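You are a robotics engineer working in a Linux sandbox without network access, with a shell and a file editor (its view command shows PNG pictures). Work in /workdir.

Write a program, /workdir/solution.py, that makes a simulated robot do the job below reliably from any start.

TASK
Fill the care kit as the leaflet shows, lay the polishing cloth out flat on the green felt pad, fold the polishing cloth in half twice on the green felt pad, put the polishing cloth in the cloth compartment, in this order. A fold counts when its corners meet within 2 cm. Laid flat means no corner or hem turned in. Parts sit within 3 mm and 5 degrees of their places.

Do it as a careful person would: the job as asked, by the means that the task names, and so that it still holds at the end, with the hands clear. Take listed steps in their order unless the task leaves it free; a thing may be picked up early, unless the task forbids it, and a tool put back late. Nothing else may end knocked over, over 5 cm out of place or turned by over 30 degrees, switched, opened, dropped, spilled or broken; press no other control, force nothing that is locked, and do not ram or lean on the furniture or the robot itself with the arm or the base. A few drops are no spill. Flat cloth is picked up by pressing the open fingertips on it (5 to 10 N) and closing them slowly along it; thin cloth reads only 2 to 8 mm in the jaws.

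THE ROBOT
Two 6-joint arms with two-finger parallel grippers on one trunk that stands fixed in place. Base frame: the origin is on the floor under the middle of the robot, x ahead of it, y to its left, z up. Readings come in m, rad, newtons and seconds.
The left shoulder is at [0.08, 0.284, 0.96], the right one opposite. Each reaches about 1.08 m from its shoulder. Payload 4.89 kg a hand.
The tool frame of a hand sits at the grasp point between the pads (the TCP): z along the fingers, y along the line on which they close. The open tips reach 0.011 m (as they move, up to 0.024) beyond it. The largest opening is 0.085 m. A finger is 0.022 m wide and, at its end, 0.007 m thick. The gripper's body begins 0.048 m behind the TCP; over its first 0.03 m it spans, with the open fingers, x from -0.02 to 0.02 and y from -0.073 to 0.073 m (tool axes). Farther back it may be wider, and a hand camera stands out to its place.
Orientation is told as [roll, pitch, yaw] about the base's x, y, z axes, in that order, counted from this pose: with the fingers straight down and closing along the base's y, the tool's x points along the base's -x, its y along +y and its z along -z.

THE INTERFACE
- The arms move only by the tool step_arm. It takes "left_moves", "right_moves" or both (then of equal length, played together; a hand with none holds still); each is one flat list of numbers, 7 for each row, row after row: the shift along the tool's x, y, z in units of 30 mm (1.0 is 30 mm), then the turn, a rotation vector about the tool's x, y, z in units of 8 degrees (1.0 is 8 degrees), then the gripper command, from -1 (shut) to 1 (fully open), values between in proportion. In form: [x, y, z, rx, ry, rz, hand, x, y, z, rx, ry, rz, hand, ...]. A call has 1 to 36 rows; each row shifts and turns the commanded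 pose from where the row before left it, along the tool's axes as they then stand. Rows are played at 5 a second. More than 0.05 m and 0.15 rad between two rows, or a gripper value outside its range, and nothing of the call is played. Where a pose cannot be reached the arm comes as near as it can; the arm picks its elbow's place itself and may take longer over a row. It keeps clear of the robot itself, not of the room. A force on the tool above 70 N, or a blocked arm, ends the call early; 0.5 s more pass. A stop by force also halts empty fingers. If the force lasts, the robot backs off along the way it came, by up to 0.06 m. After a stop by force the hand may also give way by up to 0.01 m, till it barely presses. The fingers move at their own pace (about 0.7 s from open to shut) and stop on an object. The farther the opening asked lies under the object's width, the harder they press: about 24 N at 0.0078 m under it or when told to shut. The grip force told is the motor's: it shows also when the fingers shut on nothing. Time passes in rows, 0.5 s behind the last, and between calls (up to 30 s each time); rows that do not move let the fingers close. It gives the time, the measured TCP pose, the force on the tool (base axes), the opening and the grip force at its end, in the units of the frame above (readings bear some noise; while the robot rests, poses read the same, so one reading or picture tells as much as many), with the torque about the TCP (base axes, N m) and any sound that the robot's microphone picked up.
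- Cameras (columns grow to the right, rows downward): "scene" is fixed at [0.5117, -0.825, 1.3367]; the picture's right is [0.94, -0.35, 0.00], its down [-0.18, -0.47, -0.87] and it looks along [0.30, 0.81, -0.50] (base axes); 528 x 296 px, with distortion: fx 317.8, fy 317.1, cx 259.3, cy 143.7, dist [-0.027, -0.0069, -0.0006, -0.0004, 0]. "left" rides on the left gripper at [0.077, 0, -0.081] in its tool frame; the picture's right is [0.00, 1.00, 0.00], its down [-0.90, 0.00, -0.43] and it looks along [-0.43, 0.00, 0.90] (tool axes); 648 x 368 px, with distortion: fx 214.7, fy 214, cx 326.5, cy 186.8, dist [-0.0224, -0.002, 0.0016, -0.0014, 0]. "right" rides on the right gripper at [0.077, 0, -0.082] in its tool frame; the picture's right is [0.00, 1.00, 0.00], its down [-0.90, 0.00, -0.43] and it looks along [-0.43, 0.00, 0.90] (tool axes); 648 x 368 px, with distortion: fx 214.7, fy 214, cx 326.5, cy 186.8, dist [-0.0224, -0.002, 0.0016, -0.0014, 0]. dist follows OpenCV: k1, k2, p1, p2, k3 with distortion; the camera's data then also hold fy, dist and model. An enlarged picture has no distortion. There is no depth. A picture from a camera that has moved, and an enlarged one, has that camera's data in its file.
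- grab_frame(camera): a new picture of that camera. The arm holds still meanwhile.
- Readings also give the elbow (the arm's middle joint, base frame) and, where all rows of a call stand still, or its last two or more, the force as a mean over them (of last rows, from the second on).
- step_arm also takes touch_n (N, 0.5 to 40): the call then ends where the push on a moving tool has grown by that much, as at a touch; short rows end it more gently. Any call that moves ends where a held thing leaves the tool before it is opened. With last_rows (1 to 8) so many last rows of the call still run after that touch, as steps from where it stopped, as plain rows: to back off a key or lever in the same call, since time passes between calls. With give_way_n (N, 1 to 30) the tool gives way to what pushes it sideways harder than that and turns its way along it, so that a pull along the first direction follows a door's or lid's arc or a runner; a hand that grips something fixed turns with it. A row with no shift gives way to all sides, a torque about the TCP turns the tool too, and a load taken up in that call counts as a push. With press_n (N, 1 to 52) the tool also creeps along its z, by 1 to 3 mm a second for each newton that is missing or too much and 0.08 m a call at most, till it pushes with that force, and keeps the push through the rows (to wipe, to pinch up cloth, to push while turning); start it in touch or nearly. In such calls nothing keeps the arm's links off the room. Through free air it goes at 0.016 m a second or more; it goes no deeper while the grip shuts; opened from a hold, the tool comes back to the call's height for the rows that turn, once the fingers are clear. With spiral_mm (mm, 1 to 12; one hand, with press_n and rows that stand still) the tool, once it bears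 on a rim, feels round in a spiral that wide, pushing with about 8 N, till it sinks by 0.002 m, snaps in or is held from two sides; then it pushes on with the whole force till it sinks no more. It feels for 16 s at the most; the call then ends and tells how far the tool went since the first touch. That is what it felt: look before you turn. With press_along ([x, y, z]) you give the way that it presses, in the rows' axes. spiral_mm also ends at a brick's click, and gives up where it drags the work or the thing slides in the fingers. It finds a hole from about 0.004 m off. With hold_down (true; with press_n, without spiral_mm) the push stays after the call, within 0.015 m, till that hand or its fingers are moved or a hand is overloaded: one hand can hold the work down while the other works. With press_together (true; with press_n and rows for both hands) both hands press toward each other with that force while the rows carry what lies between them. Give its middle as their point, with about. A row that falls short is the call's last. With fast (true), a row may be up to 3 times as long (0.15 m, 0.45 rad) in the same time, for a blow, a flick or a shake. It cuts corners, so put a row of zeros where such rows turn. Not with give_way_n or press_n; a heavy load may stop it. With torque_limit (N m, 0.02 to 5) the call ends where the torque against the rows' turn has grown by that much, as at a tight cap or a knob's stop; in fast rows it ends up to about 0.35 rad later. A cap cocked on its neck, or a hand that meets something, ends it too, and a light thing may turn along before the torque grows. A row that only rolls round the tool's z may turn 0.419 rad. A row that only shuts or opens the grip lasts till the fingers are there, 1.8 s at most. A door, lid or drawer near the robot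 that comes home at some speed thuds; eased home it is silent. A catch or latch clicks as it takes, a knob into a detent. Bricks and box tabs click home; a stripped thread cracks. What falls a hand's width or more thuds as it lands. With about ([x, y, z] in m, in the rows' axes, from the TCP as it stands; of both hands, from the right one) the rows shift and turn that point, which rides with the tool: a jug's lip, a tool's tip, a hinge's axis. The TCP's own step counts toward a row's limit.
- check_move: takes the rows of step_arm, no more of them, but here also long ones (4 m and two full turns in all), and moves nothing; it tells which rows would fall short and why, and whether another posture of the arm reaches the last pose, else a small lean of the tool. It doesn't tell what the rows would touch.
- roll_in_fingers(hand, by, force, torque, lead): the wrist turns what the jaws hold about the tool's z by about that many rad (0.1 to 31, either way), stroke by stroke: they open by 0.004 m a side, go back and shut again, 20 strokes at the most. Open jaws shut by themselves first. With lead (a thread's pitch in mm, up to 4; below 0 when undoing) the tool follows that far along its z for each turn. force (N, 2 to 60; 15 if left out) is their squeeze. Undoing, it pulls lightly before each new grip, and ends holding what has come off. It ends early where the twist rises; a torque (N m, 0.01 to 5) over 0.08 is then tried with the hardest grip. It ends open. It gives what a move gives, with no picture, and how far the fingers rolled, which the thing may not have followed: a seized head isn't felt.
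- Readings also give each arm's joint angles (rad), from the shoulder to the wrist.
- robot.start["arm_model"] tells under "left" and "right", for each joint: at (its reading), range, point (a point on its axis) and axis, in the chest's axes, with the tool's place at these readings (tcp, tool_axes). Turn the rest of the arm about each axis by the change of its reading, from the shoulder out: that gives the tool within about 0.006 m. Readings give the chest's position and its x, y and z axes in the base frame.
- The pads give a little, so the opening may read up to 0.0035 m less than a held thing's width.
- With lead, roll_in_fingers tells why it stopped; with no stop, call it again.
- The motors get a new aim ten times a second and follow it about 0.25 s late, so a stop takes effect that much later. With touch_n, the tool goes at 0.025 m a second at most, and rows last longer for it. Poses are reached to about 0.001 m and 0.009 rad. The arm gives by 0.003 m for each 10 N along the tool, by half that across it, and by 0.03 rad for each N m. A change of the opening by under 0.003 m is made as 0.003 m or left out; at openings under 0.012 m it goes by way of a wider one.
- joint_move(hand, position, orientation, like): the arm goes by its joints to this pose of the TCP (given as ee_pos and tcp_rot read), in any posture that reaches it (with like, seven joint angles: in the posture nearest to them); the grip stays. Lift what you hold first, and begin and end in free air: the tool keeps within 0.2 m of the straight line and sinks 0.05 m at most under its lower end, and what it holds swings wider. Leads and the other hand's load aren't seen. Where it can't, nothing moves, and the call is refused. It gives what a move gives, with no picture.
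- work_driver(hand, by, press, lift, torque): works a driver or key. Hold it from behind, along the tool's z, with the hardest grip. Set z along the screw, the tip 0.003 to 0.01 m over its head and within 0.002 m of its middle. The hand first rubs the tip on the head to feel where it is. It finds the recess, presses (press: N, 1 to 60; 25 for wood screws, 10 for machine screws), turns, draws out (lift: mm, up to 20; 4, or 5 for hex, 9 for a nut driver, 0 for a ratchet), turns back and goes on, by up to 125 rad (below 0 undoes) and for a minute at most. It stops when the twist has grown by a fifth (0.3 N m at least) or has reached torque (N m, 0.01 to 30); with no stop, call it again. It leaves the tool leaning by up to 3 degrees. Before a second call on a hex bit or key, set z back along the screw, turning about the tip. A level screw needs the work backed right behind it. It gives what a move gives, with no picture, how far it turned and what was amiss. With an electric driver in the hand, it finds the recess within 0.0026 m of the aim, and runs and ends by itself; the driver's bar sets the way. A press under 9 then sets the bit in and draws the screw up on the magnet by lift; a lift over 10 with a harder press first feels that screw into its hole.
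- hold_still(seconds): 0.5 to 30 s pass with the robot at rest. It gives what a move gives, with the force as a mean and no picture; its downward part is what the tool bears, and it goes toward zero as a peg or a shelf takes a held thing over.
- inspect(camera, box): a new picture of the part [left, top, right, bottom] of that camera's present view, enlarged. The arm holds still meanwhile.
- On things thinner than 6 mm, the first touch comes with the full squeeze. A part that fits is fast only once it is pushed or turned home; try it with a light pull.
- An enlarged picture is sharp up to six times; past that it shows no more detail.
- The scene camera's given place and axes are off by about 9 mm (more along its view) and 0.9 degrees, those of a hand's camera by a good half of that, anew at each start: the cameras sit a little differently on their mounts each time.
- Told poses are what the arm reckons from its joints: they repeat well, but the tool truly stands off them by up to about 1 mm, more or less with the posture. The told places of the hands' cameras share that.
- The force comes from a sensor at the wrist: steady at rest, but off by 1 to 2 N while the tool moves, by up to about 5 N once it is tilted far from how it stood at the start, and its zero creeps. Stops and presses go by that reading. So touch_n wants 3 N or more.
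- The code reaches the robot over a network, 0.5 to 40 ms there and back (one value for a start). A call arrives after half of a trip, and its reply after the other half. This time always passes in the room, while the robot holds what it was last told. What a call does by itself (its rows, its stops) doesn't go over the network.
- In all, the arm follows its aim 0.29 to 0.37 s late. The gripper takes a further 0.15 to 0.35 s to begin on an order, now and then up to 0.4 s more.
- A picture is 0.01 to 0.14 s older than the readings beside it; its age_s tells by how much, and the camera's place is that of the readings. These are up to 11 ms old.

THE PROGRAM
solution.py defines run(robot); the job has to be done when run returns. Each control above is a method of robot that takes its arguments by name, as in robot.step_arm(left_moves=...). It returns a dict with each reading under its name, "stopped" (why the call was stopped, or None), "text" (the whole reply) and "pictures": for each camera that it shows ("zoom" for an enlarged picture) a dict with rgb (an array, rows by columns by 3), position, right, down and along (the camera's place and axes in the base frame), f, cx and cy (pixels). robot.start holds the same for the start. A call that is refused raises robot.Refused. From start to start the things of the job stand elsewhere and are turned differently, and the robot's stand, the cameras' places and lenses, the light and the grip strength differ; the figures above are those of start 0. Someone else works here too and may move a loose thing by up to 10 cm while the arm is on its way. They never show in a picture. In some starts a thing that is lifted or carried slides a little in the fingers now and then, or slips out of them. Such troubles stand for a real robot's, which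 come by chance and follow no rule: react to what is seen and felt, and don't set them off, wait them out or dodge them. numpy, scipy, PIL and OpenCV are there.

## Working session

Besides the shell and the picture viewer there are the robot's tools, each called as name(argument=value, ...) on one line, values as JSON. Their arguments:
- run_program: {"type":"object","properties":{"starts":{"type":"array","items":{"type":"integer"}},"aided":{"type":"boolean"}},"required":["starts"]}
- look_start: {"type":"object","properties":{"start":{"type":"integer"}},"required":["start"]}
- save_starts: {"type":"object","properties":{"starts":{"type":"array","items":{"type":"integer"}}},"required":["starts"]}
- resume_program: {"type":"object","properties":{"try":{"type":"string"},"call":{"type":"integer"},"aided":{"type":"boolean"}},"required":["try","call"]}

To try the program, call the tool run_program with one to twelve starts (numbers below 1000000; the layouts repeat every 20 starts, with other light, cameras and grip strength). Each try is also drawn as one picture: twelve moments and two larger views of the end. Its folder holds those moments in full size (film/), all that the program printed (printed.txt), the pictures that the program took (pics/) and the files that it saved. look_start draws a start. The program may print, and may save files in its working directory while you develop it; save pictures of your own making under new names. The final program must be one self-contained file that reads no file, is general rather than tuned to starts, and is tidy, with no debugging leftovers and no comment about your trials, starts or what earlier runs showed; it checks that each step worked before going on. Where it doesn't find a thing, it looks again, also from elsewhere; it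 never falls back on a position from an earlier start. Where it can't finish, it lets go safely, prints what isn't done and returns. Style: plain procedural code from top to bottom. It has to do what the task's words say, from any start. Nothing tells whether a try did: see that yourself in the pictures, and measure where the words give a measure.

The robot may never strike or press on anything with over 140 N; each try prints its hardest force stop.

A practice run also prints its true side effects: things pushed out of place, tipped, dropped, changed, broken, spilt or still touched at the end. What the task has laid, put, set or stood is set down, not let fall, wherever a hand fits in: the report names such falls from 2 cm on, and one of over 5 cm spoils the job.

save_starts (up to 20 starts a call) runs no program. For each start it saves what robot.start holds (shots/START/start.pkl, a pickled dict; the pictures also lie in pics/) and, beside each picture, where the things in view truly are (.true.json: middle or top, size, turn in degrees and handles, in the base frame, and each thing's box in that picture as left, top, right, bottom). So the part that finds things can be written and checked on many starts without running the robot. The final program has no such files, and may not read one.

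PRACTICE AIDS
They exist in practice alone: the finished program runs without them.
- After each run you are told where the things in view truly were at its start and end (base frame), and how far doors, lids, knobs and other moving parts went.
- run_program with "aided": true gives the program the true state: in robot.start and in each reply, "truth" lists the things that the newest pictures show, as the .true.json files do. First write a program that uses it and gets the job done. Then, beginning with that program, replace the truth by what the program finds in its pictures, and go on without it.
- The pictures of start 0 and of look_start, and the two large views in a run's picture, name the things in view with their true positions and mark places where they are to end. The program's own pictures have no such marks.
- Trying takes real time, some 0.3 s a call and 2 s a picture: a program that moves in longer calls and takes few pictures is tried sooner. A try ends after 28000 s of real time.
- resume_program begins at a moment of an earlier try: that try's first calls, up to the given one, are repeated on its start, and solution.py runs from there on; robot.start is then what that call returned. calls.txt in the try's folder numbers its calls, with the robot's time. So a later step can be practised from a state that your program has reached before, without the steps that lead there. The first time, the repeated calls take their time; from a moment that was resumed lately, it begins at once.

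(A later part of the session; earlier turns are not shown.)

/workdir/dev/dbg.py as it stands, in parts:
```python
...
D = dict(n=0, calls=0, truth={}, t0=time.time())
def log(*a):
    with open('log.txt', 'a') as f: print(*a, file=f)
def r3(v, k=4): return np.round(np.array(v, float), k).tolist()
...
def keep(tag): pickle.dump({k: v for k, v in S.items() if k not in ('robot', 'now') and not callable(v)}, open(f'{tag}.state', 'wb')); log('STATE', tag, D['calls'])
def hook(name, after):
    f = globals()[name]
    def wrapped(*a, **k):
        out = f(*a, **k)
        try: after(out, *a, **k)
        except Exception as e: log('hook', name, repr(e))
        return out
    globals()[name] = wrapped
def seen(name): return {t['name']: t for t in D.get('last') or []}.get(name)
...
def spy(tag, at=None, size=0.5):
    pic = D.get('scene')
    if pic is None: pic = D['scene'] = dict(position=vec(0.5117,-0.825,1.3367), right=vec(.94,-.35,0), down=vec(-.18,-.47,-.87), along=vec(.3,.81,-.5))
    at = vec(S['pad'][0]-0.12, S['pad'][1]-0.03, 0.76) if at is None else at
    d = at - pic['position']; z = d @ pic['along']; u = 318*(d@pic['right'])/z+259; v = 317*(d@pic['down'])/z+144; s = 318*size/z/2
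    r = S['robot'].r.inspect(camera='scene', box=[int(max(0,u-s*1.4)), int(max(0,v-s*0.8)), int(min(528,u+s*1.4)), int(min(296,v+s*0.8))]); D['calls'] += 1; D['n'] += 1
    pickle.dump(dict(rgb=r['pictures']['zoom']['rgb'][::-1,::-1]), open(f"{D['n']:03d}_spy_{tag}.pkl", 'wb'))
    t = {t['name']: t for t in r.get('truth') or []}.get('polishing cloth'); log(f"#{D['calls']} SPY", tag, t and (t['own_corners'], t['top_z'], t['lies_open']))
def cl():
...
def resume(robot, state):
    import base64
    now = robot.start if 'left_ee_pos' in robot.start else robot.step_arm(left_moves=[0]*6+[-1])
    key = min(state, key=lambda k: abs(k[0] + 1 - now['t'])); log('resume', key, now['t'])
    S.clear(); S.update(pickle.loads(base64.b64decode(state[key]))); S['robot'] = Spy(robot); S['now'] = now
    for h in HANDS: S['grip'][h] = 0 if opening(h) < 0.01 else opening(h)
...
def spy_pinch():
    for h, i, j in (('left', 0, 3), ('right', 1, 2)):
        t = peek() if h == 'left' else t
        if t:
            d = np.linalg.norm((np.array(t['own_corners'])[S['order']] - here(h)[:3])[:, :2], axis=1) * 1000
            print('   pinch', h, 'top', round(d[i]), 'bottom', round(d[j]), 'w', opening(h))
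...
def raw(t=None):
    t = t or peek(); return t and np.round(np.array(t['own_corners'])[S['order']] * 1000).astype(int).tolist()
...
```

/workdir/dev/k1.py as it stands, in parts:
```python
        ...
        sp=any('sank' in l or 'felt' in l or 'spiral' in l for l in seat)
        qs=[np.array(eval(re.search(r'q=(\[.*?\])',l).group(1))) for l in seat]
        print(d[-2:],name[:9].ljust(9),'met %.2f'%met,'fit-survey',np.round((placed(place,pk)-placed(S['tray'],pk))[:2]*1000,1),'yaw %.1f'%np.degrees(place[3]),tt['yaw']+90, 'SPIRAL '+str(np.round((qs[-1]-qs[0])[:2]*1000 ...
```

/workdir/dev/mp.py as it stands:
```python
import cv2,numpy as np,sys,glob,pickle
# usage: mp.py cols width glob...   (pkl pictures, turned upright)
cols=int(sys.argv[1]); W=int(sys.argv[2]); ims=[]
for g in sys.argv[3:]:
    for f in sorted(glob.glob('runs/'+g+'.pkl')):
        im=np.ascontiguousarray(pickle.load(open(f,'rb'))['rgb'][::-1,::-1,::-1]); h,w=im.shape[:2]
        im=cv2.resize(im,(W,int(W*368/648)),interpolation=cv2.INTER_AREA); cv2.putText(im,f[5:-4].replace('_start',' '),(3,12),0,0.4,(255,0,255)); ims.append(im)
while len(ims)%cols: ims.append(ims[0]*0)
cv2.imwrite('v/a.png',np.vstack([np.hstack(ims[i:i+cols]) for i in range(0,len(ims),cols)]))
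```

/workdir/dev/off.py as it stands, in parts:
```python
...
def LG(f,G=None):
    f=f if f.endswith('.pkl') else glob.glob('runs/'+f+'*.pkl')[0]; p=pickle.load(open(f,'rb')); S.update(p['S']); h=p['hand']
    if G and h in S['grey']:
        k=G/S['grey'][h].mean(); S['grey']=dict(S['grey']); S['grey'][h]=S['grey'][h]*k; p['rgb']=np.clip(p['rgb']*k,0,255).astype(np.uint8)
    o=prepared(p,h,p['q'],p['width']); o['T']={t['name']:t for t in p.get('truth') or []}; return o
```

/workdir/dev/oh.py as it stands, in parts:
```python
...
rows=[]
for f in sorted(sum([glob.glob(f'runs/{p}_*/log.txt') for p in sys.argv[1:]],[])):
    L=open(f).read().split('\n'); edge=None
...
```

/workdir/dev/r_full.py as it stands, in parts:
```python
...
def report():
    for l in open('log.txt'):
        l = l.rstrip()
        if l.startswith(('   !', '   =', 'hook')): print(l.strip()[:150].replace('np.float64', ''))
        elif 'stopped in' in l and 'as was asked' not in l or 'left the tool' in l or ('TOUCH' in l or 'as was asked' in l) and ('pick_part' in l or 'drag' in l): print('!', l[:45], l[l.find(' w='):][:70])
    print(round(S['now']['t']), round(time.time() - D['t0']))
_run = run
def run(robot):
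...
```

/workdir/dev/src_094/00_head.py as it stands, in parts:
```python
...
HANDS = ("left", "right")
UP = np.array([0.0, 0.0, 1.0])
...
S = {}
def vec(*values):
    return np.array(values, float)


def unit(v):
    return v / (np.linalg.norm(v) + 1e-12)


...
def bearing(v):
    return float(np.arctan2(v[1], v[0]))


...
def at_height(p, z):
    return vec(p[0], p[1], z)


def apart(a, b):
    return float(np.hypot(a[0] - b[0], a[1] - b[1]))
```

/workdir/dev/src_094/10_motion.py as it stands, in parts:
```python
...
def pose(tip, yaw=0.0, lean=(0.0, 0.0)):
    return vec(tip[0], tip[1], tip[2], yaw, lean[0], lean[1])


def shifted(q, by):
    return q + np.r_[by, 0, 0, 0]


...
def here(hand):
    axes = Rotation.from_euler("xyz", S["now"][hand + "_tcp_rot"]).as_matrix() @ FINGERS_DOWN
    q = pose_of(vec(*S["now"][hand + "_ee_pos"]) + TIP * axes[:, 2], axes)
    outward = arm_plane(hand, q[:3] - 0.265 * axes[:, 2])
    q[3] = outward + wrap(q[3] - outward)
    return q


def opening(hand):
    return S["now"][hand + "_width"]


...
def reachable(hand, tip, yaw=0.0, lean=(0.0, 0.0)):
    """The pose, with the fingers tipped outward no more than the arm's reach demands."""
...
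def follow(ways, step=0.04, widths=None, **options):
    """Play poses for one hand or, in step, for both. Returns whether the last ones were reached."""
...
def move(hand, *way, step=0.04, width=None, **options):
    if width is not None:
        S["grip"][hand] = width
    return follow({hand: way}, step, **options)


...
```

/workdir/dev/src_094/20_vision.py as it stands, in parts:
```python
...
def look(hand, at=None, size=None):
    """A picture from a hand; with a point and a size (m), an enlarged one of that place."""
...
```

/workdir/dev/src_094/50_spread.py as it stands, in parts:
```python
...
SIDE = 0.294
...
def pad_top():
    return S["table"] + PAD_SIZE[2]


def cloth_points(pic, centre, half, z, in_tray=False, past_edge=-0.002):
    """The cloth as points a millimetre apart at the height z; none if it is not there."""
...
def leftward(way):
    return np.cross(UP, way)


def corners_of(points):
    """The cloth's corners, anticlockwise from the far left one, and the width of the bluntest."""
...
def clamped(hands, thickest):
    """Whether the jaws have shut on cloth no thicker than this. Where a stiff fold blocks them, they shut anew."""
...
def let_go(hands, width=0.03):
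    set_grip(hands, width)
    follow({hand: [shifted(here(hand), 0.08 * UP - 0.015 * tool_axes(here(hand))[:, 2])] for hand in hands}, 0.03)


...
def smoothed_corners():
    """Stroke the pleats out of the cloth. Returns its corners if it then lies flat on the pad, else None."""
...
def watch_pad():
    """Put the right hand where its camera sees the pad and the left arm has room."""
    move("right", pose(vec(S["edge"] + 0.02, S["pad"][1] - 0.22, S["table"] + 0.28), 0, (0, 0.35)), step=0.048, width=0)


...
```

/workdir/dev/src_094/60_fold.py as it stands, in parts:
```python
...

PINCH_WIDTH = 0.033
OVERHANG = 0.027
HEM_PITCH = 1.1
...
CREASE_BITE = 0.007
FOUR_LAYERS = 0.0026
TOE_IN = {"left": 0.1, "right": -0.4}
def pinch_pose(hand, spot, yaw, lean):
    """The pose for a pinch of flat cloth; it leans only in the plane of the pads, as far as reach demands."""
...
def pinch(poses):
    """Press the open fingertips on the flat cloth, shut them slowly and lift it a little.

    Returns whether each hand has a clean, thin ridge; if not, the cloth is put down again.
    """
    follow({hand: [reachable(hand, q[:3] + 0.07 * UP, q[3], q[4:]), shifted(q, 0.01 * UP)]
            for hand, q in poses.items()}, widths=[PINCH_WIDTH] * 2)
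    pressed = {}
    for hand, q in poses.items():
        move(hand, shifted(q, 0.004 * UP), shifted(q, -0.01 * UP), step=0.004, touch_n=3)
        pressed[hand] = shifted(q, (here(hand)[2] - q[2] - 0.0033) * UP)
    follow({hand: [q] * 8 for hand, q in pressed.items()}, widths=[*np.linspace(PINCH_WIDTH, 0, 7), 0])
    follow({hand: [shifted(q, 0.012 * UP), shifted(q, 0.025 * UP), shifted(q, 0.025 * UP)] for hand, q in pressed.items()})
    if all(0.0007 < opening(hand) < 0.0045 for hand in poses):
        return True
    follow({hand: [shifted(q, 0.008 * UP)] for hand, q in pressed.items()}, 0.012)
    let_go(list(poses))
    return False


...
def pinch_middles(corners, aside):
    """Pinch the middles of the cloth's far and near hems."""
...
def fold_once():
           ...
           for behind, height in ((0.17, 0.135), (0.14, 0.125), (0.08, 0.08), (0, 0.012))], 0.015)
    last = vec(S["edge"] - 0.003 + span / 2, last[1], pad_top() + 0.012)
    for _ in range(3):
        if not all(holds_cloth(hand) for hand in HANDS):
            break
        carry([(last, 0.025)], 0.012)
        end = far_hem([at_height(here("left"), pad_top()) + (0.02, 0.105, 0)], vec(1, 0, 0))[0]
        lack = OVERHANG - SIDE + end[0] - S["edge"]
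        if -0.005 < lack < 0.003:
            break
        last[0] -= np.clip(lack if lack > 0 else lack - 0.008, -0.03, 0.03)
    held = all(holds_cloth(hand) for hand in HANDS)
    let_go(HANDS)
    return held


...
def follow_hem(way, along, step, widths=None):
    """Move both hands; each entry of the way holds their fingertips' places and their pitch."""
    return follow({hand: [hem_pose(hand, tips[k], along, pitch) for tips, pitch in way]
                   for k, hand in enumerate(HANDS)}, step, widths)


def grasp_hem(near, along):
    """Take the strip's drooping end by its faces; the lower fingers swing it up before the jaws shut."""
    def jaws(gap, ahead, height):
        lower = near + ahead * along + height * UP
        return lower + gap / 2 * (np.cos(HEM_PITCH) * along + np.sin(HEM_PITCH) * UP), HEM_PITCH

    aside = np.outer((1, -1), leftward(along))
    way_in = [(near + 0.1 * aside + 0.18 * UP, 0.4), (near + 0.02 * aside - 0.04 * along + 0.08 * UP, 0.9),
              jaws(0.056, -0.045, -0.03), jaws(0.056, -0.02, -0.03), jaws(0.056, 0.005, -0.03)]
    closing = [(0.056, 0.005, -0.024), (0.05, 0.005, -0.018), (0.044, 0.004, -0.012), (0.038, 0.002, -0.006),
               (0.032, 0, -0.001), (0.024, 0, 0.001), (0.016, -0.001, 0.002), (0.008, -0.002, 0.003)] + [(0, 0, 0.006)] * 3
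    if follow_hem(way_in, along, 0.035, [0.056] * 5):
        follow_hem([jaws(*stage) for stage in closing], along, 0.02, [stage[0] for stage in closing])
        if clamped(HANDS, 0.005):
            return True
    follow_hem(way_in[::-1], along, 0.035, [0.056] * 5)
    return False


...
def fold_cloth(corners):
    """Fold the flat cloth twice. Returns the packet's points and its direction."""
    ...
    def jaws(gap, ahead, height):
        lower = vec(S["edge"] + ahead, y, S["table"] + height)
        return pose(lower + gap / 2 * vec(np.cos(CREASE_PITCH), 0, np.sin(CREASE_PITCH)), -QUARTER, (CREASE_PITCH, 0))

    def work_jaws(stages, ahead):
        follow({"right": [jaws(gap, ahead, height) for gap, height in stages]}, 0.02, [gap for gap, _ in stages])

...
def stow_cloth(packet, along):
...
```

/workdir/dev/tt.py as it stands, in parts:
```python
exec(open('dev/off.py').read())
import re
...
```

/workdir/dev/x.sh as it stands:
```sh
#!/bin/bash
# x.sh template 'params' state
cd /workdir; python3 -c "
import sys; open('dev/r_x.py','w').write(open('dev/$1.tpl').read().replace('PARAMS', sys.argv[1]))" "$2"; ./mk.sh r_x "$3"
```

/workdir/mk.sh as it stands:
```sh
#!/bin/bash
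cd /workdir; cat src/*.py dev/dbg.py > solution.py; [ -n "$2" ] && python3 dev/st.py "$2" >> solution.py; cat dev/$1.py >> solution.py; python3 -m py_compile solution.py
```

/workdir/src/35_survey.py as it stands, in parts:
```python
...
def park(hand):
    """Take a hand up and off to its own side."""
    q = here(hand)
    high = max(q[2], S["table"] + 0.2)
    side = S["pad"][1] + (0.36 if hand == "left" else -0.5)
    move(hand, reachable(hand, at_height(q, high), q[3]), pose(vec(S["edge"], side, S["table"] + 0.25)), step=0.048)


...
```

```bash
cd /workdir; awk '/= flat/{f=1} f' runs/095_start142/log.txt | cut -c1-200 | head -36; python3 dev/mp.py 3 500 '095_start142/03[1-7]*'
```

```text
   = flat True draws 1 strokes 3 ((0.755, 0.98), [288, 289, 293, 294, 411, 412])
#152 t=270.8 pinch_middles/pinch l q=[0.9912, 0.149, 0.7556, -0.0495, 0.2425, -0.0159] F=[0.2, 0.0, 0.5] w=0.0329  
#152 t=270.8 pinch_middles/pinch r q=[0.7263, 0.1609, 0.7515, -0.0382, 0.1028, -0.0069] F=[-0.6, 0.1, 0.3] w=0.0329  
#153 t=272.2 pinch_middles/pinch l q=[0.9899, 0.148, 0.7455, -0.0475, 0.2369, -0.0073] F=[0.7, -0.2, 1.3] w=0.0329 stopped in row 5 (left hand): the force on the tool changed by as much as was asked; 
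#154 t=273.7 pinch_middles/pinch r q=[0.7262, 0.1608, 0.744, -0.0382, 0.1028, -0.0069] F=[-0.2, -0.3, 0.6] w=0.0329 stopped in row 5 (right hand): the force on the tool changed by as much as was asked
#155 t=277.8 pinch_middles/pinch l q=[0.9905, 0.147, 0.746, -0.0496, 0.2425, -0.0169] F=[0.9, -2.3, 6.6] w=0.0019  
#155 t=277.8 pinch_middles/pinch r q=[0.7273, 0.1616, 0.745, -0.0417, 0.1031, 0.0007] F=[1.5, 1.6, 5.9] w=0.0015  
#156 t=279.0 pinch_middles/pinch l q=[0.9905, 0.149, 0.763, -0.0508, 0.2378, -0.0101] F=[0.7, 0.2, 0.5] w=0.0019  
#156 t=279.0 pinch_middles/pinch r q=[0.7258, 0.1602, 0.7609, -0.042, 0.0959, -0.004] F=[0.3, -0.1, -0.3] w=0.0015  
   = pinch True [0.0019, 0.0015]
#157 t=282.2 fold_once/carry l q=[0.9514, 0.2254, 0.9116, -0.0055, 0.234, -0.0052] F=[0.1, -0.9, 0.1] w=0.0019  
#157 t=282.2 fold_once/carry r q=[0.6876, 0.2268, 0.9107, -0.0027, 0.107, 0.0047] F=[0.1, 0.1, -1.0] w=0.0015  
#158 t=286.6 fold_once/carry l q=[0.9524, 0.0563, 0.7532, -0.0063, 0.2389, -0.0123] F=[0.8, 0.6, 0.6] w=0.0019  
#158 t=286.6 fold_once/carry r q=[0.6882, 0.0558, 0.7541, 0.0041, 0.1, 0.0024] F=[0.1, -0.2, 0.5] w=0.0015  
#159 t=288.0 fold_once/carry l q=[0.9059, 0.0593, 0.7539, 0.0104, 0.2411, -0.0102] F=[0.7, 0.2, 0.1] w=0.0019  
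#159 t=288.0 fold_once/carry r q=[0.6406, 0.053, 0.7525, 0.0204, 0.0922, -0.0101] F=[0.7, 0.0, -0.2] w=0.0015  
#160 PIC 032_far_hem left
   cloth ([[0.925, 0.186, 0.749], [0.909, 0.182, 0.744], [0.613, 0.169, 0.732], [0.632, 0.195, 0.741]], 0.766, 0.52) [17, 33, 277, 293, 297, 313]
#161 t=289.1 fold_once/carry l q=[0.891, 0.0594, 0.7528, 0.0191, 0.2343, -0.0112] F=[0.6, -0.4, 0.9] w=0.0019  
#161 t=289.1 fold_once/carry r q=[0.6262, 0.0521, 0.7536, 0.0276, 0.1002, -0.0042] F=[0.6, -0.1, -0.2] w=0.0015  
#162 PIC 033_far_hem left
   cloth ([[0.909, 0.186, 0.749], [0.893, 0.183, 0.744], [0.599, 0.167, 0.725], [0.618, 0.194, 0.731]], 0.765, 0.51) [17, 34, 276, 292, 295, 312]
#163 t=290.8 let_go/set_grip l q=[0.891, 0.0591, 0.753, 0.0191, 0.2343, -0.0112] F=[1.0, -0.8, 1.1] w=0.0301  
#163 t=290.8 let_go/set_grip r q=[0.626, 0.0522, 0.7535, 0.0276, 0.1002, -0.0042] F=[0.2, -0.3, -0.5] w=0.0304  
#164 t=292.1 fold_once/let_go l q=[0.8872, 0.0594, 0.8475, 0.0191, 0.2343, -0.0112] F=[0.0, -0.7, -0.1] w=0.0301  
#164 t=292.1 fold_once/let_go r q=[0.6246, 0.0524, 0.8475, 0.0276, 0.1002, -0.0042] F=[0.4, 0.6, -0.5] w=0.0304  
#165 t=293.1 sight_folded/park r q=[0.625, 0.0522, 0.9151, 0.028, 0.023, -0.0014] F=[0.1, -0.4, -0.4] w=0.0304  ['right hand out of reach, approached as far as the arm can: row 2 (row 2: the arm would
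#166 t=294.6 sight_folded/look_down l q=[0.818, 0.1299, 0.9979, 0.005, 0.007, 0.0] F=[0.0, 0.4, 0.9] w=0.0  
#167 PIC 034_look_down left
   cloth ([[0.909, 0.186, 0.75], [0.893, 0.183, 0.744], [0.619, 0.167, 0.704], [0.62, 0.194, 0.727]], 0.76, 0.5) [17, 35, 274, 277, 290, 294]
   corners [[0.91, 0.185], [0.647, 0.197], [0.646, 0.044], [0.902, 0.041]] blunt 0.011 area 0.451
STATE strip 167
   = strip True [0.264, 0.157] 0.937 (0.76, [[16, 3, 6], [1, 27, 23], [-282, -4, -32], 'max', 35])
#168 t=300.6 grasp_hem/follow_hem l q=[0.6508, 0.1754, 0.7368, -1.6694, 1.0838, -0.1592] F=[2.3, 0.8, -1.0] w=0.0564  
#168 t=300.6 grasp_hem/follow_hem r q=[0.6514, 0.0695, 0.7364, 1.7903, 1.0448, 0.4649] F=[3.5, 1.2, 0.9] w=0.0564  
#169 t=304.1 grasp_hem/follow_hem l q=[0.6349, 0.1751, 0.7469, -1.6558, 1.0948, -0.1541] F=[1.3, 0.7, -1.3] w=0.0015  
```

View /workdir/v/a.png

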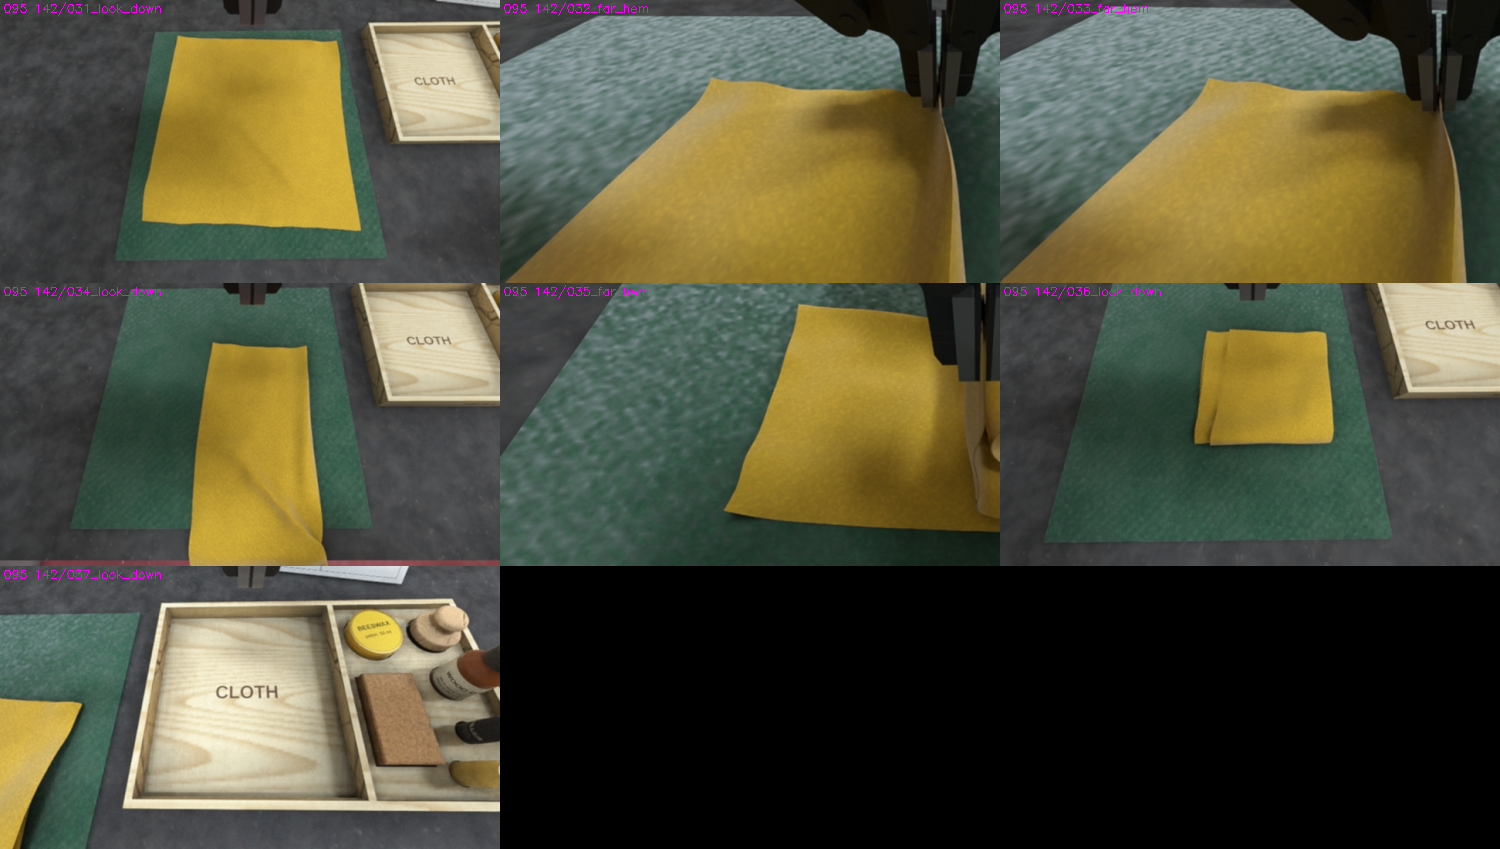

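```bash
cd /workdir; for f in runs/0[6-9]*/log.txt; do p=$(grep -h "= pinch" $f | tr -d '\n' | sed 's/   = pinch//g'); s=$(grep -h -m1 "= strip" $f | sed 's/.*(0\.[0-9]*, //' | cut -c1-70); [ -n "$p" ] && echo "${f:5:13} $p $s"; done | cut -c1-170
```

```text
062_start80/l  True [0.0021, 0.0021]    = strip True [0.271, 0.154] 0.952 [[1, 6, 0], [-4, 0, 5], [-290, -5
062_start83/l  True [0.0019, 0.0019]    = strip True [0.266, 0.152] 0.975 [[-1, 6, 2], [-6, -1, 4], [-288, 
078_start101/  True [0.002, 0.002]    = strip True [0.268, 0.15] 0.976 [[-2, 6, 5], [-4, -1, 3], [-289, -
078_start102/  True [0.0019, 0.0019]    = strip True [0.267, 0.15] 0.982 [[-2, 8, 1], [-6, -4, 4], [-291, -
078_start104/  True [0.0017, 0.002]    = strip True [0.269, 0.153] 0.952 [[-1, 5, 1], [-4, 1, 5], [-290, -
078_start105/  True [0.002, 0.002]    = strip True [0.268, 0.151] 0.97 [[-1, 5, 2], [-6, -2, 5], [-288, -
078_start106/  True [0.0021, 0.0021]    = strip True [0.269, 0.151] 0.975 [[-1, 4, 1], [-3, 0, 4], [-290, 0
078_start109/  True [0.002, 0.002]    = strip True [0.266, 0.151] 0.986 [[-4, 1, 5], [-4, -1, 3], [-289, 
078_start111/  True [0.0019, 0.0019]    = strip True [0.269, 0.152] 0.964 [[-1, 2, 0], [-3, -1, 5], [-291, 
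078_start112/  True [0.002, 0.002]    = strip True [0.27, 0.152] 0.962 [[-1, 6, 0], [-6, 0, 5], [-290, -5
085_start120/  True [0.0019, 0.0019]    = strip True [0.27, 0.152] 0.967 [[-1, 2, 1], [-5, 0, 6], [-289, -9
085_start121/  True [0.0019, 0.0019]    = strip True [0.267, 0.151] 0.972 [[0, 4, 5], [-4, -1, 4], [-290, -
085_start122/  True [0.0021, 0.0021]    = strip True [0.267, 0.151] 0.971 [[-5, 4, 9], [-6, 1, 5], [-282, -
085_start123/  True [0.002, 0.002]    = strip True [0.269, 0.151] 0.98 [[1, 3, 1], [-4, 0, 7], [-292, -2,
085_start127/  True [0.0019, 0.0019]    = strip True [0.268, 0.152] 0.966 [[-1, 5, 0], [-6, -3, 6], [-290, 
085_start128/  False [0.03, 0.03] False [0.0304, 0.03] 
085_start130/  True [0.0016, 0.0019]    = strip True [0.27, 0.15] 0.969 [[1, 6, 0], [-3, 4, 5], [-289, -8, 
085_start133/  True [0.0019, 0.0019]    = strip True [0.268, 0.152] 0.974 [[-1, 4, 0], [-4, -1, 5], [-292, 
085_start136/  True [0.0019, 0.0019]    = strip True [0.266, 0.152] 0.972 [[-3, 6, 6], [-4, -3, 3], [-286, 
095_start120/  True [0.0019, 0.0019] [[-4, 7, 0], [-6, -2, 5], [-291, -6, -18], 'max', 8])
095_start128/  True [0.002, 0.002] [[1, 2, 1], [-4, -2, 5], [-290, -4, -17], 'max', 7])
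095_start134/  True [0.002, 0.002] [[0, 5, 0], [-5, -1, 5], [-290, -6, -18], 'max', 7])
095_start135/  True [0.0021, 0.0021] [[1, 4, 1], [-4, 3, 7], [-292, -4, -15], 'max', 9])
095_start136/  True [0.0019, 0.0019] [[0, 4, 5], [-5, -2, 4], [-288, -1, -22], 'max', 7])
095_start139/  True [0.002, 0.002] [[-3, 4, 1], [-6, -2, 3], [-280, -5, -30], 'max', 7])
095_start142/  True [0.0019, 0.0015] [[16, 3, 6], [1, 27, 23], [-282, -4, -32], 'max', 35])
095_start143/  True [0.0021, 0.0021] [[0, 6, 0], [-5, 4, 4], [-290, -6, -18], 'max', 8])
095_start144/  True [0.0019, 0.0019] [[-1, 5, 1], [-4, -1, 6], [-290, -4, -18], 'max', 7])
095_start145/  True [0.0021, 0.0021] [[0, 4, 1], [-5, 0, 5], [-292, -7, -16], 'max', 7])
```

```bash
cd /workdir; grep STATE runs/095_start142/log.txt; cat > dev/x14.tpl <<'E'

P = dict(aside=0); P.update(PARAMS)
def run(robot):
    resume(robot, STATE)
    corners = smoothed_corners(); print(r3(corners)); print(raw(seen('polishing cloth')))
    print(pinch_middles(corners, P['aside']), [opening(h) for h in HANDS], [r3(here(h)) for h in HANDS])
    spy_pinch(); print(raw())
    for h in HANDS: look(h); look(h, here(h)[:3] - 0.02 * UP, 0.12)
    spy('a', here('right')[:3], 0.2)
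    keep('pinched')
E
dev/x.sh x14 '{}' 095_start142/flat.state
```

```text
STATE survey 17
STATE kit 116
STATE flat 151
STATE strip 167
STATE packet 180
```

resume_program(try="095_start142", call=151, aided=true)

```text
start 142: the program ran to its end; ended at 281 s after 14 calls; force stops 0; side effects: polishing cloth is still touched; picture: runs/096_start142/film.png
truly, at the start (base frame, m): cork block middle [0.752, -0.131, 0.755], turned -90.0 degrees; wax tin middle [0.757, -0.05, 0.756], turned -58.0 degrees; wax brush middle [0.75, -0.31, 0.77], turned 153.0 degrees; oil bottle middle [0.671, -0.068, 0.786], turned -131.0 degrees; yellow wax stick middle [0.691, -0.425, 0.771], turned 44.0 degrees; red wax stick middle [0.731, -0.386, 0.771], turned -48.0 degrees; black wax stick middle [0.677, -0.156, 0.771], turned 173.0 degrees; polishing cloth middle [0.911, 0.526, 0.759], its own corners [[0.82, 0.546, 0.746], [0.835, 0.468, 0.756], [0.999, 0.542, 0.741], [0.944, 0.636, 0.741]], 26% lying open; green felt pad top [0.845, 0.165, 0.743], turned -90.0 degrees; cloth compartment top [0.912, -0.15, 0.746], turned -90.0 degrees; care kit tray middle [0.912, -0.22, 0.757], turned -90.0 degrees
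truly, at the end (base frame, m): cork block middle [0.882, -0.288, 0.761], turned -90.0 degrees; wax tin middle [0.97, -0.29, 0.762], turned -78.0 degrees; wax brush middle [0.971, -0.354, 0.776], turned 153.0 degrees; oil bottle middle [0.916, -0.355, 0.792], turned -131.0 degrees; yellow wax stick middle [0.836, -0.332, 0.777], turned 44.0 degrees; red wax stick middle [0.835, -0.37, 0.777], turned -48.0 degrees; black wax stick middle [0.867, -0.351, 0.777], turned 174.0 degrees; polishing cloth middle [0.851, 0.158, 0.746], its own corners [[1.009, 0.276, 0.75], [0.991, 0.019, 0.749], [0.694, 0.035, 0.744], [0.715, 0.303, 0.744]], 92% lying open; green felt pad top [0.845, 0.165, 0.743], turned -90.0 degrees; cloth compartment top [0.912, -0.149, 0.746], turned -90.0 degrees; leaflet middle [1.19, -0.171, 0.873], turned -100.0 degrees; care kit tray middle [0.912, -0.219, 0.757], turned -90.0 degrees
[[1.0085, 0.2924, 0.7422], [0.7165, 0.3074, 0.7422], [0.7035, 0.0174, 0.7422], [0.9945, 0.0024, 0.7422]]
[[1007, 293, 750], [714, 311, 744], [700, 18, 744], [989, 6, 755]]
True [0.0019, 0.0009] [[0.9912, 0.1473, 0.7629, -0.0454, 0.2406, -0.0139], [0.7272, 0.1602, 0.7619, -0.0453, 0.0997, -0.0095]]
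   pinch left top 130 bottom 128 w 0.0019
   pinch right top 143 bottom 130 w 0.0009
[[1009, 276, 750], [715, 303, 744], [694, 35, 744], [991, 19, 749]]
```

```bash
cd /workdir; python3 dev/mp.py 3 520 '096_start142/0*'
```

```text
(no output)
```

View /workdir/v/a.png

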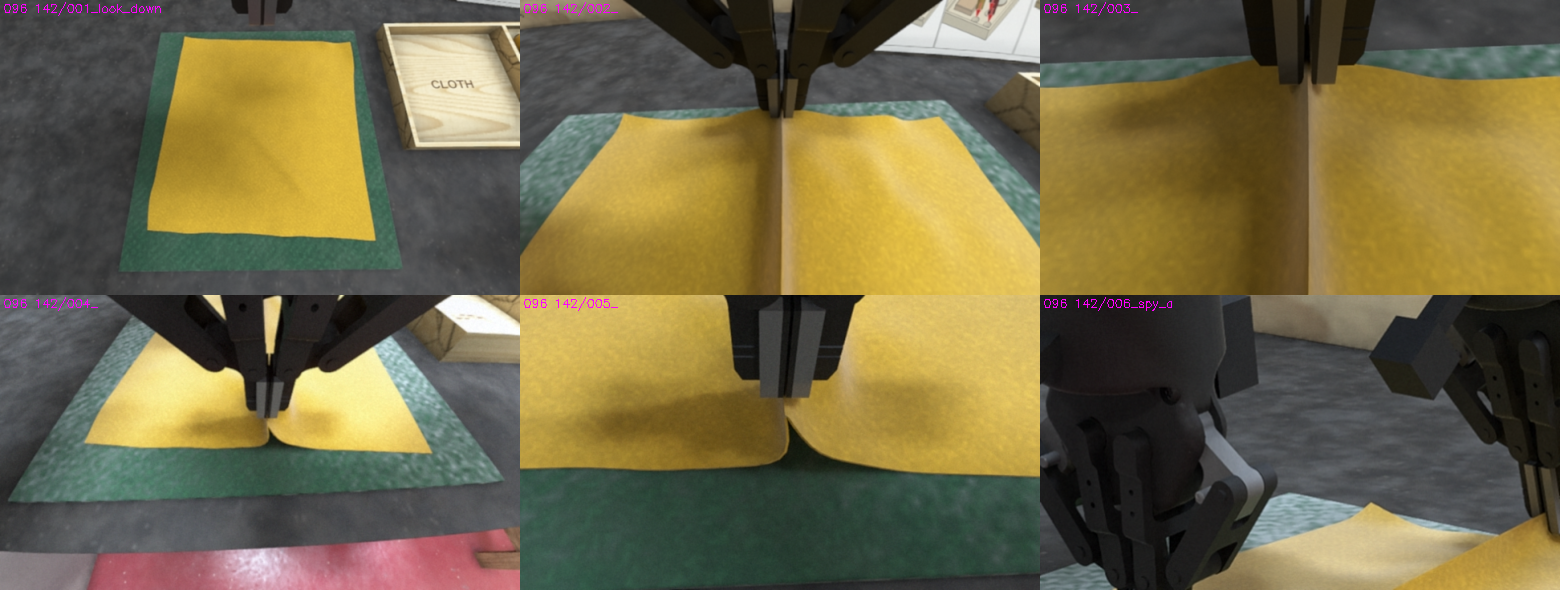

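```bash
cd /workdir; cat > dev/hm.py <<'E'
exec(open('dev/off.py').read())
import re
for f in sorted(sum([glob.glob(f'runs/{p}_*/log.txt') for p in sys.argv[1:]],[])):
    Ls=open(f).read().split('\n'); i=[k for k,l in enumerate(Ls) if l.startswith('   = flat True')]
    if not i: continue
    i=i[0]; tag=[l for l in Ls[:i] if ' PIC ' in l][-1].split()[2]
    pic=LG(f.replace('log.txt',tag+'.pkl')); T=np.array(pic['T']['polishing cloth']['own_corners'])
    pts=cloth_points(pic,S['pad'][:3],0.26,pad_top()+0.001); c,_=corners_of(pts)
    T=T[[np.linalg.norm(T[:,:2]-k[:2],axis=1).argmin() for k in c]]
    q=[vec(*eval(re.search(r'q=(\[.*?\])',l)[1])) for l in Ls[i:i+8] if 'pinch' in l and 'q=' in l][2:4]
    out=[]
    for (a,b),qq in zip(((0,3),(1,2)),q):
        hem=unit((T[b]-T[a])*(1,1,0)); mid=(T[a]+T[b])/2
        spot=c[a]+max(apart(c[a],c[b])/2,SIDE/2-0.001)*hem
        out+= [f"len {apart(T[a],T[b])*1000:.0f} eL {(c[a]-T[a])@hem*1000:5.1f} eR {(c[b]-T[b])@hem*1000:5.1f} spot-mid {(spot-mid)@hem*1000:5.1f} hand {(qq[:3]-mid)@hem*1000:5.1f}"]
    w=[l for l in Ls[i:] if '= pinch' in l]
    print(f[5:17],' | '.join(out),w[0][15:] if w else '')
E
python3 dev/hm.py 078 085 095
```

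```text
078_start101 len 289 eL  -0.4 eR  -1.4 spot-mid   1.1 hand   1.3 | len 296 eL   1.5 eR  -2.5 spot-mid  -0.5 hand  -0.1  [0.002, 0.002]
078_start102 len 288 eL   2.2 eR  -0.2 spot-mid   4.0 hand   3.9 | len 294 eL   2.0 eR  -2.0 spot-mid   0.9 hand   1.0  [0.0019, 0.0019]
078_start104 len 289 eL   0.3 eR  -1.0 spot-mid   1.8 hand   2.4 | len 294 eL  -0.0 eR  -2.1 spot-mid  -0.9 hand  -0.9  [0.0017, 0.002]
078_start105 len 290 eL   0.3 eR  -3.0 spot-mid   1.1 hand   0.5 | len 294 eL   1.9 eR  -1.4 spot-mid   0.6 hand   0.9  [0.002, 0.002]
078_start106 len 290 eL  -1.2 eR  -4.4 spot-mid  -0.1 hand   0.7 | len 296 eL   0.6 eR  -2.6 spot-mid  -1.0 hand  -0.9  [0.0021, 0.0021]
078_start109 len 291 eL   0.9 eR  -0.1 spot-mid   1.3 hand   1.6 | len 295 eL   1.9 eR  -1.1 spot-mid   0.4 hand  -0.1  [0.002, 0.002]
078_start111 len 291 eL  -1.1 eR  -3.2 spot-mid  -0.4 hand  -0.6 | len 294 eL   1.7 eR  -1.5 spot-mid   0.7 hand   0.4  [0.0019, 0.0019]
078_start112 len 292 eL   0.1 eR  -1.3 spot-mid   0.1 hand   0.4 | len 294 eL   0.7 eR  -0.4 spot-mid   0.2 hand  -0.3  [0.002, 0.002]
085_start120 len 290 eL  -0.1 eR   0.3 spot-mid   0.9 hand   0.9 | len 294 eL   0.7 eR  -3.5 spot-mid  -0.5 hand  -0.6  [0.0019, 0.0019]
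085_start121 len 288 eL  -2.7 eR  -2.7 spot-mid  -0.9 hand  -1.4 | len 296 eL   1.3 eR  -3.0 spot-mid  -0.5 hand  -1.2  [0.0019, 0.0019]
085_start122 len 286 eL   0.0 eR   3.9 spot-mid   3.3 hand   2.9 | len 294 eL   2.1 eR   0.0 spot-mid   1.1 hand   1.1  [0.0021, 0.0021]
085_start123 len 290 eL   0.2 eR  -3.1 spot-mid   1.2 hand   0.9 | len 295 eL   1.9 eR  -2.3 spot-mid   0.5 hand   0.2  [0.002, 0.002]
085_start127 len 289 eL  -0.6 eR  -1.2 spot-mid   0.8 hand   0.6 | len 294 eL  -0.0 eR  -3.1 spot-mid  -0.9 hand  -1.0  [0.0019, 0.0019]
085_start128 len 291 eL  -0.5 eR  -3.8 spot-mid  -0.1 hand  -0.8 | len 292 eL  -0.8 eR  -1.9 spot-mid  -0.8 hand  -0.7 e [0.03, 0.03]
085_start130 len 291 eL  -0.7 eR  -3.0 spot-mid  -0.1 hand  -0.3 | len 297 eL   1.9 eR  -1.3 spot-mid   0.3 hand   0.4  [0.0016, 0.0019]
085_start133 len 291 eL  -0.7 eR  -3.0 spot-mid  -0.2 hand  -0.4 | len 296 eL   2.0 eR  -0.3 spot-mid   0.9 hand   0.6  [0.0019, 0.0019]
085_start136 len 287 eL  -2.0 eR   0.8 spot-mid   0.4 hand   1.0 | len 293 eL   0.9 eR  -1.1 spot-mid   0.4 hand  -0.5  [0.0019, 0.0019]
095_start120 len 289 eL  -0.2 eR   0.6 spot-mid   1.1 hand   0.7 | len 294 eL   0.6 eR  -2.4 spot-mid  -0.5 hand  -0.6  [0.0019, 0.0019]
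095_start128 len 289 eL   0.3 eR  -1.7 spot-mid   1.9 hand   2.3 | len 294 eL   0.1 eR  -2.9 spot-mid  -0.8 hand  -1.2  [0.002, 0.002]
095_start134 len 290 eL   1.6 eR  -2.5 spot-mid   2.6 hand   2.0 | len 294 eL  -0.8 eR  -2.7 spot-mid  -1.7 hand  -2.2  [0.002, 0.002]
095_start135 len 294 eL   0.5 eR  -4.7 spot-mid  -0.3 hand  -0.8 | len 293 eL   1.2 eR  -3.0 spot-mid   0.9 hand   0.3  [0.0021, 0.0021]
095_start136 len 288 eL  -0.8 eR   0.9 spot-mid   1.1 hand   1.9 | len 295 eL   1.1 eR  -2.9 spot-mid  -0.4 hand  -0.6  [0.0019, 0.0019]
095_start139 len 290 eL   1.4 eR   1.0 spot-mid   2.2 hand   1.7 | len 295 eL   1.0 eR  -1.9 spot-mid  -0.4 hand  -0.3  [0.002, 0.002]
095_start142 len 288 eL  -0.5 eR   3.3 spot-mid   1.8 hand   2.0 | len 293 eL   3.5 eR   0.4 spot-mid   2.8 hand   2.8  [0.0019, 0.0015]
095_start143 len 290 eL   0.8 eR  -1.3 spot-mid   1.9 hand   1.7 | len 295 eL   1.5 eR  -1.5 spot-mid   0.2 hand   0.1  [0.0021, 0.0021]
095_start144 len 290 eL   1.3 eR  -0.0 spot-mid   2.3 hand   1.9 | len 294 eL  -0.0 eR  -1.2 spot-mid  -0.6 hand  -0.4  [0.0019, 0.0019]
095_start145 len 286 eL   0.0 eR   2.8 spot-mid   2.8 hand   3.1 | len 294 eL   1.6 eR   0.4 spot-mid   1.0 hand   0.7  [0.0021, 0.0021]
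```

```bash
cd /workdir; cat > dev/x14.tpl <<'E'

P = dict(aside=0, w=0.033); P.update(PARAMS)
def run(robot):
    global PINCH_WIDTH
    PINCH_WIDTH = P['w']
    resume(robot, STATE)
    corners = smoothed_corners()
    print(P, pinch_middles(corners, P['aside']), [opening(h) for h in HANDS])
    spy_pinch()
    for h in HANDS: look(h)
    follow({h: [shifted(here(h), 0.06 * UP), shifted(here(h), 0.15 * UP)] for h in HANDS}, 0.02)
    c = np.array(raw()); print('hang', c[0] - c[3], c[1] - c[2], [opening(h) for h in HANDS])
E
dev/x.sh x14 'dict(w=0.038)' 095_start142/flat.state
```

```text
(no output)
```

resume_program(try="095_start142", call=151, aided=true)

```text
start 142: the program ran to its end; ended at 282 s after 12 calls; force stops 0; side effects: polishing cloth is still touched; picture: runs/097_start142/film.png
truly, at the start (base frame, m): cork block middle [0.752, -0.131, 0.755], turned -90.0 degrees; wax tin middle [0.757, -0.05, 0.756], turned -58.0 degrees; wax brush middle [0.75, -0.31, 0.77], turned 153.0 degrees; oil bottle middle [0.671, -0.068, 0.786], turned -131.0 degrees; yellow wax stick middle [0.691, -0.425, 0.771], turned 44.0 degrees; red wax stick middle [0.731, -0.386, 0.771], turned -48.0 degrees; black wax stick middle [0.677, -0.156, 0.771], turned 173.0 degrees; polishing cloth middle [0.911, 0.526, 0.759], its own corners [[0.82, 0.546, 0.746], [0.835, 0.468, 0.756], [0.999, 0.542, 0.741], [0.944, 0.636, 0.741]], 26% lying open; green felt pad top [0.845, 0.165, 0.743], turned -90.0 degrees; cloth compartment top [0.912, -0.15, 0.746], turned -90.0 degrees; care kit tray middle [0.912, -0.22, 0.757], turned -90.0 degrees
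truly, at the end (base frame, m): cork block middle [0.882, -0.288, 0.761], turned -90.0 degrees; wax tin middle [0.97, -0.29, 0.762], turned -78.0 degrees; wax brush middle [0.971, -0.354, 0.776], turned 153.0 degrees; oil bottle middle [0.916, -0.355, 0.792], turned -131.0 degrees; yellow wax stick middle [0.836, -0.332, 0.777], turned 44.0 degrees; red wax stick middle [0.835, -0.37, 0.777], turned -48.0 degrees; black wax stick middle [0.867, -0.351, 0.777], turned 174.0 degrees; polishing cloth middle [0.848, 0.155, 0.836], its own corners [[0.987, 0.175, 0.761], [0.989, 0.144, 0.766], [0.697, 0.148, 0.777], [0.698, 0.16, 0.782]], 9% lying open; green felt pad top [0.845, 0.165, 0.743], turned -90.0 degrees; cloth compartment top [0.912, -0.149, 0.746], turned -90.0 degrees; leaflet middle [1.19, -0.171, 0.873], turned -100.0 degrees; care kit tray middle [0.912, -0.219, 0.757], turned -90.0 degrees
{'aside': 0, 'w': 0.038} True [0.0019, 0.0019]
   pinch left top 129 bottom 123 w 0.0019
   pinch right top 130 bottom 130 w 0.0019
hang [-2 31 -5] [ 1 12  5] [0.0019, 0.0019]
```

```bash
cd /workdir; cat runs/097_start142/printed.txt
```

```text
{'aside': 0, 'w': 0.038} True [0.0019, 0.0019]
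   pinch left top 129 bottom 123 w 0.0019
   pinch right top 130 bottom 130 w 0.0019
hang [-2 31 -5] [ 1 12  5] [0.0019, 0.0019]
```

```bash
cd /workdir; cat > dev/x14.tpl <<'E'

P = dict(trials=[]); P.update(PARAMS)
def run(robot):
    global PINCH_WIDTH
    resume(robot, STATE)
    for w, off in P['trials']:
        PINCH_WIDTH = w; n = D.get('strokes', 0)
        corners = smoothed_corners()
        if corners is None: print('not flat', raw()); break
        T = np.array(raw(seen('polishing cloth'))) / 1000
        poses = {}
        for hand, left, right, side, lean in (("left", T[0], T[3], -1, 0.0), ("right", T[1], T[2], 1, 0.1)):
            hem = unit((right - left) * (1, 1, 0))
            spot = (left + right) / 2 + off / 1000 * hem + side * 0.015 * leftward(hem)
            poses[hand] = pinch_pose(hand, at_height(spot, pad_top()), bearing(leftward(hem)), lean)
        ok = pinch(poses); c = np.array(raw()) / 1000
        d = [round((apart(c[i], here(h)) - apart(c[j], here(h))) * 1000) for h, i, j in (('left', 0, 3), ('right', 1, 2))]
        print(w, off, ok, [opening(h) for h in HANDS], d, 'hems', round(apart(T[0], T[3]) * 1000), round(apart(T[1], T[2]) * 1000), 'strokes', D.get('strokes', 0) - n)
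        if ok:
            for h in HANDS: look(h)
            follow({hand: [shifted(here(hand), -0.014 * UP)] for hand in HANDS}, 0.012)
            let_go(list(poses))
        watch_pad()
hook('stroke', lambda o, *a: D.update(strokes=D.get('strokes', 0) + 1))
E
dev/x.sh x14 'dict(trials=[(0.038,4.5),(0.038,-4.5),(0.038,0),(0.042,4.5),(0.042,-4.5),(0.042,0),(0.033,-3),(0.038,6),(0.038,-3),(0.042,6)])' 095_start142/flat.state
```

```text
(no output)
```

resume_program(try="095_start142", call=151, aided=true)

```text
start 142: the program ran to its end; ended at 612 s after 205 calls; force stops 0; side effects: none; picture: runs/098_start142/film.png
truly, at the start (base frame, m): cork block middle [0.752, -0.131, 0.755], turned -90.0 degrees; wax tin middle [0.757, -0.05, 0.756], turned -58.0 degrees; wax brush middle [0.75, -0.31, 0.77], turned 153.0 degrees; oil bottle middle [0.671, -0.068, 0.786], turned -131.0 degrees; yellow wax stick middle [0.691, -0.425, 0.771], turned 44.0 degrees; red wax stick middle [0.731, -0.386, 0.771], turned -48.0 degrees; black wax stick middle [0.677, -0.156, 0.771], turned 173.0 degrees; polishing cloth middle [0.911, 0.526, 0.759], its own corners [[0.82, 0.546, 0.746], [0.835, 0.468, 0.756], [0.999, 0.542, 0.741], [0.944, 0.636, 0.741]], 26% lying open; green felt pad top [0.845, 0.165, 0.743], turned -90.0 degrees; cloth compartment top [0.912, -0.15, 0.746], turned -90.0 degrees; care kit tray middle [0.912, -0.22, 0.757], turned -90.0 degrees
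truly, at the end (base frame, m): cork block middle [0.882, -0.288, 0.761], turned -90.0 degrees; wax tin middle [0.97, -0.29, 0.762], turned -78.0 degrees; wax brush middle [0.971, -0.354, 0.776], turned 153.0 degrees; oil bottle middle [0.916, -0.355, 0.792], turned -131.0 degrees; yellow wax stick middle [0.836, -0.332, 0.777], turned 44.0 degrees; red wax stick middle [0.835, -0.37, 0.777], turned -48.0 degrees; black wax stick middle [0.867, -0.351, 0.777], turned 174.0 degrees; polishing cloth middle [0.86, 0.132, 0.744], its own corners [[1.019, 0.267, 0.749], [0.995, -0.024, 0.749], [0.7, -0.002, 0.744], [0.724, 0.288, 0.744]], 100% lying open; green felt pad top [0.845, 0.165, 0.743], turned -90.0 degrees; cloth compartment top [0.912, -0.149, 0.746], turned -90.0 degrees; care kit tray middle [0.912, -0.219, 0.757], turned -90.0 degrees
0.038 4.5 False [0.0301, 0.0301] [6, 8] hems 288 293 strokes 0
0.038 -4.5 True [0.0019, 0.0019] [-3, -6] hems 291 291 strokes 4
0.038 0 True [0.0019, 0.0019] [3, 0] hems 291 292 strokes 4
0.042 4.5 True [0.0019, 0.0019] [6, 2] hems 292 292 strokes 4
0.042 -4.5 True [0.0019, 0.0019] [-1, -7] hems 292 291 strokes 4
0.042 0 True [0.0019, 0.0019] [1, 3] hems 292 292 strokes 4
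not flat [[1019, 267, 749], [724, 288, 744], [700, -2, 744], [995, -24, 749]]
```

```bash
cd /workdir; python3 - <<'E'
s=open('src/60_fold.py').read()
s=s.replace('PINCH_WIDTH = 0.033','PINCH_WIDTH = 0.041').replace('OVERHANG = 0.027','OVERHANG = 0.025')
s=s.replace('FOUR_LAYERS = 0.0026','TWO_LAYERS = 0.00165\nFOUR_LAYERS = 0.0026')
s=s.replace('Returns whether each hand has a clean, thin ridge;','Returns whether each hand has a clean ridge of two layers;')
s=s.replace('if all(0.0007 < opening(hand) < 0.0045 for hand in poses):','if all(TWO_LAYERS < opening(hand) < 0.0045 for hand in poses):')
s=s.replace('if -0.005 < lack < 0.003:','if abs(lack) < 0.003:')
s=s.replace('''    if follow_hem(way_in, along, 0.035, [0.056] * 5):
        follow_hem([jaws(*stage) for stage in closing], along, 0.02, [stage[0] for stage in closing])
        if clamped(HANDS, 0.005):
            return True
''','''    if follow_hem(way_in, along, 0.035, [0.056] * 5):
        work_jaws(closing)
        if clamped(HANDS, 0.005):
            return True
        work_jaws([(0.032, -0.002, 0.003)] * 3 + closing[3::-1])
''')
s=s.replace('''    aside = np.outer((1, -1), leftward(along))
    way_in''','''    def work_jaws(stages):
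        follow_hem([jaws(*stage) for stage in stages], along, 0.02, [stage[0] for stage in stages])

    aside = np.outer((1, -1), leftward(along))
    way_in''')
open('src/60_fold.py','w').write(s)
s=open('src/35_survey.py').read()
s=s.replace('''    move(hand, reachable(hand, at_height(q, high), q[3]), pose(vec(S["edge"], side, S["table"] + 0.25)), step=0.048)
''','''    rest = pose(vec(S["edge"], side, S["table"] + 0.25))
    if not move(hand, reachable(hand, at_height(q, high), q[3]), rest, step=0.048):
        move(hand, rest, step=0.048)
''')
open('src/35_survey.py','w').write(s)
E
cat > dev/x15.tpl <<'E'

P = dict(); P.update(PARAMS); globals().update(P)
exec(R_FULL)
def run(robot):
    resume(robot, STATE); S['robot'].r.start.setdefault('truth', [1])
    try:
        packet, along = fold_cloth(smoothed_corners())
        stow_cloth(packet, along)
    except Stuck as e: print(e)
    finally: report()
E
python3 - <<'E'
s=open('/workdir/dev/x15.tpl').read().replace('exec(R_FULL)',open('/workdir/dev/r_full.py').read().split('_run = run')[0])
open('/workdir/dev/x15.tpl','w').write(s)
E
dev/x.sh x15 'dict()' 095_start142/flat.state
```

```text
(no output)
```

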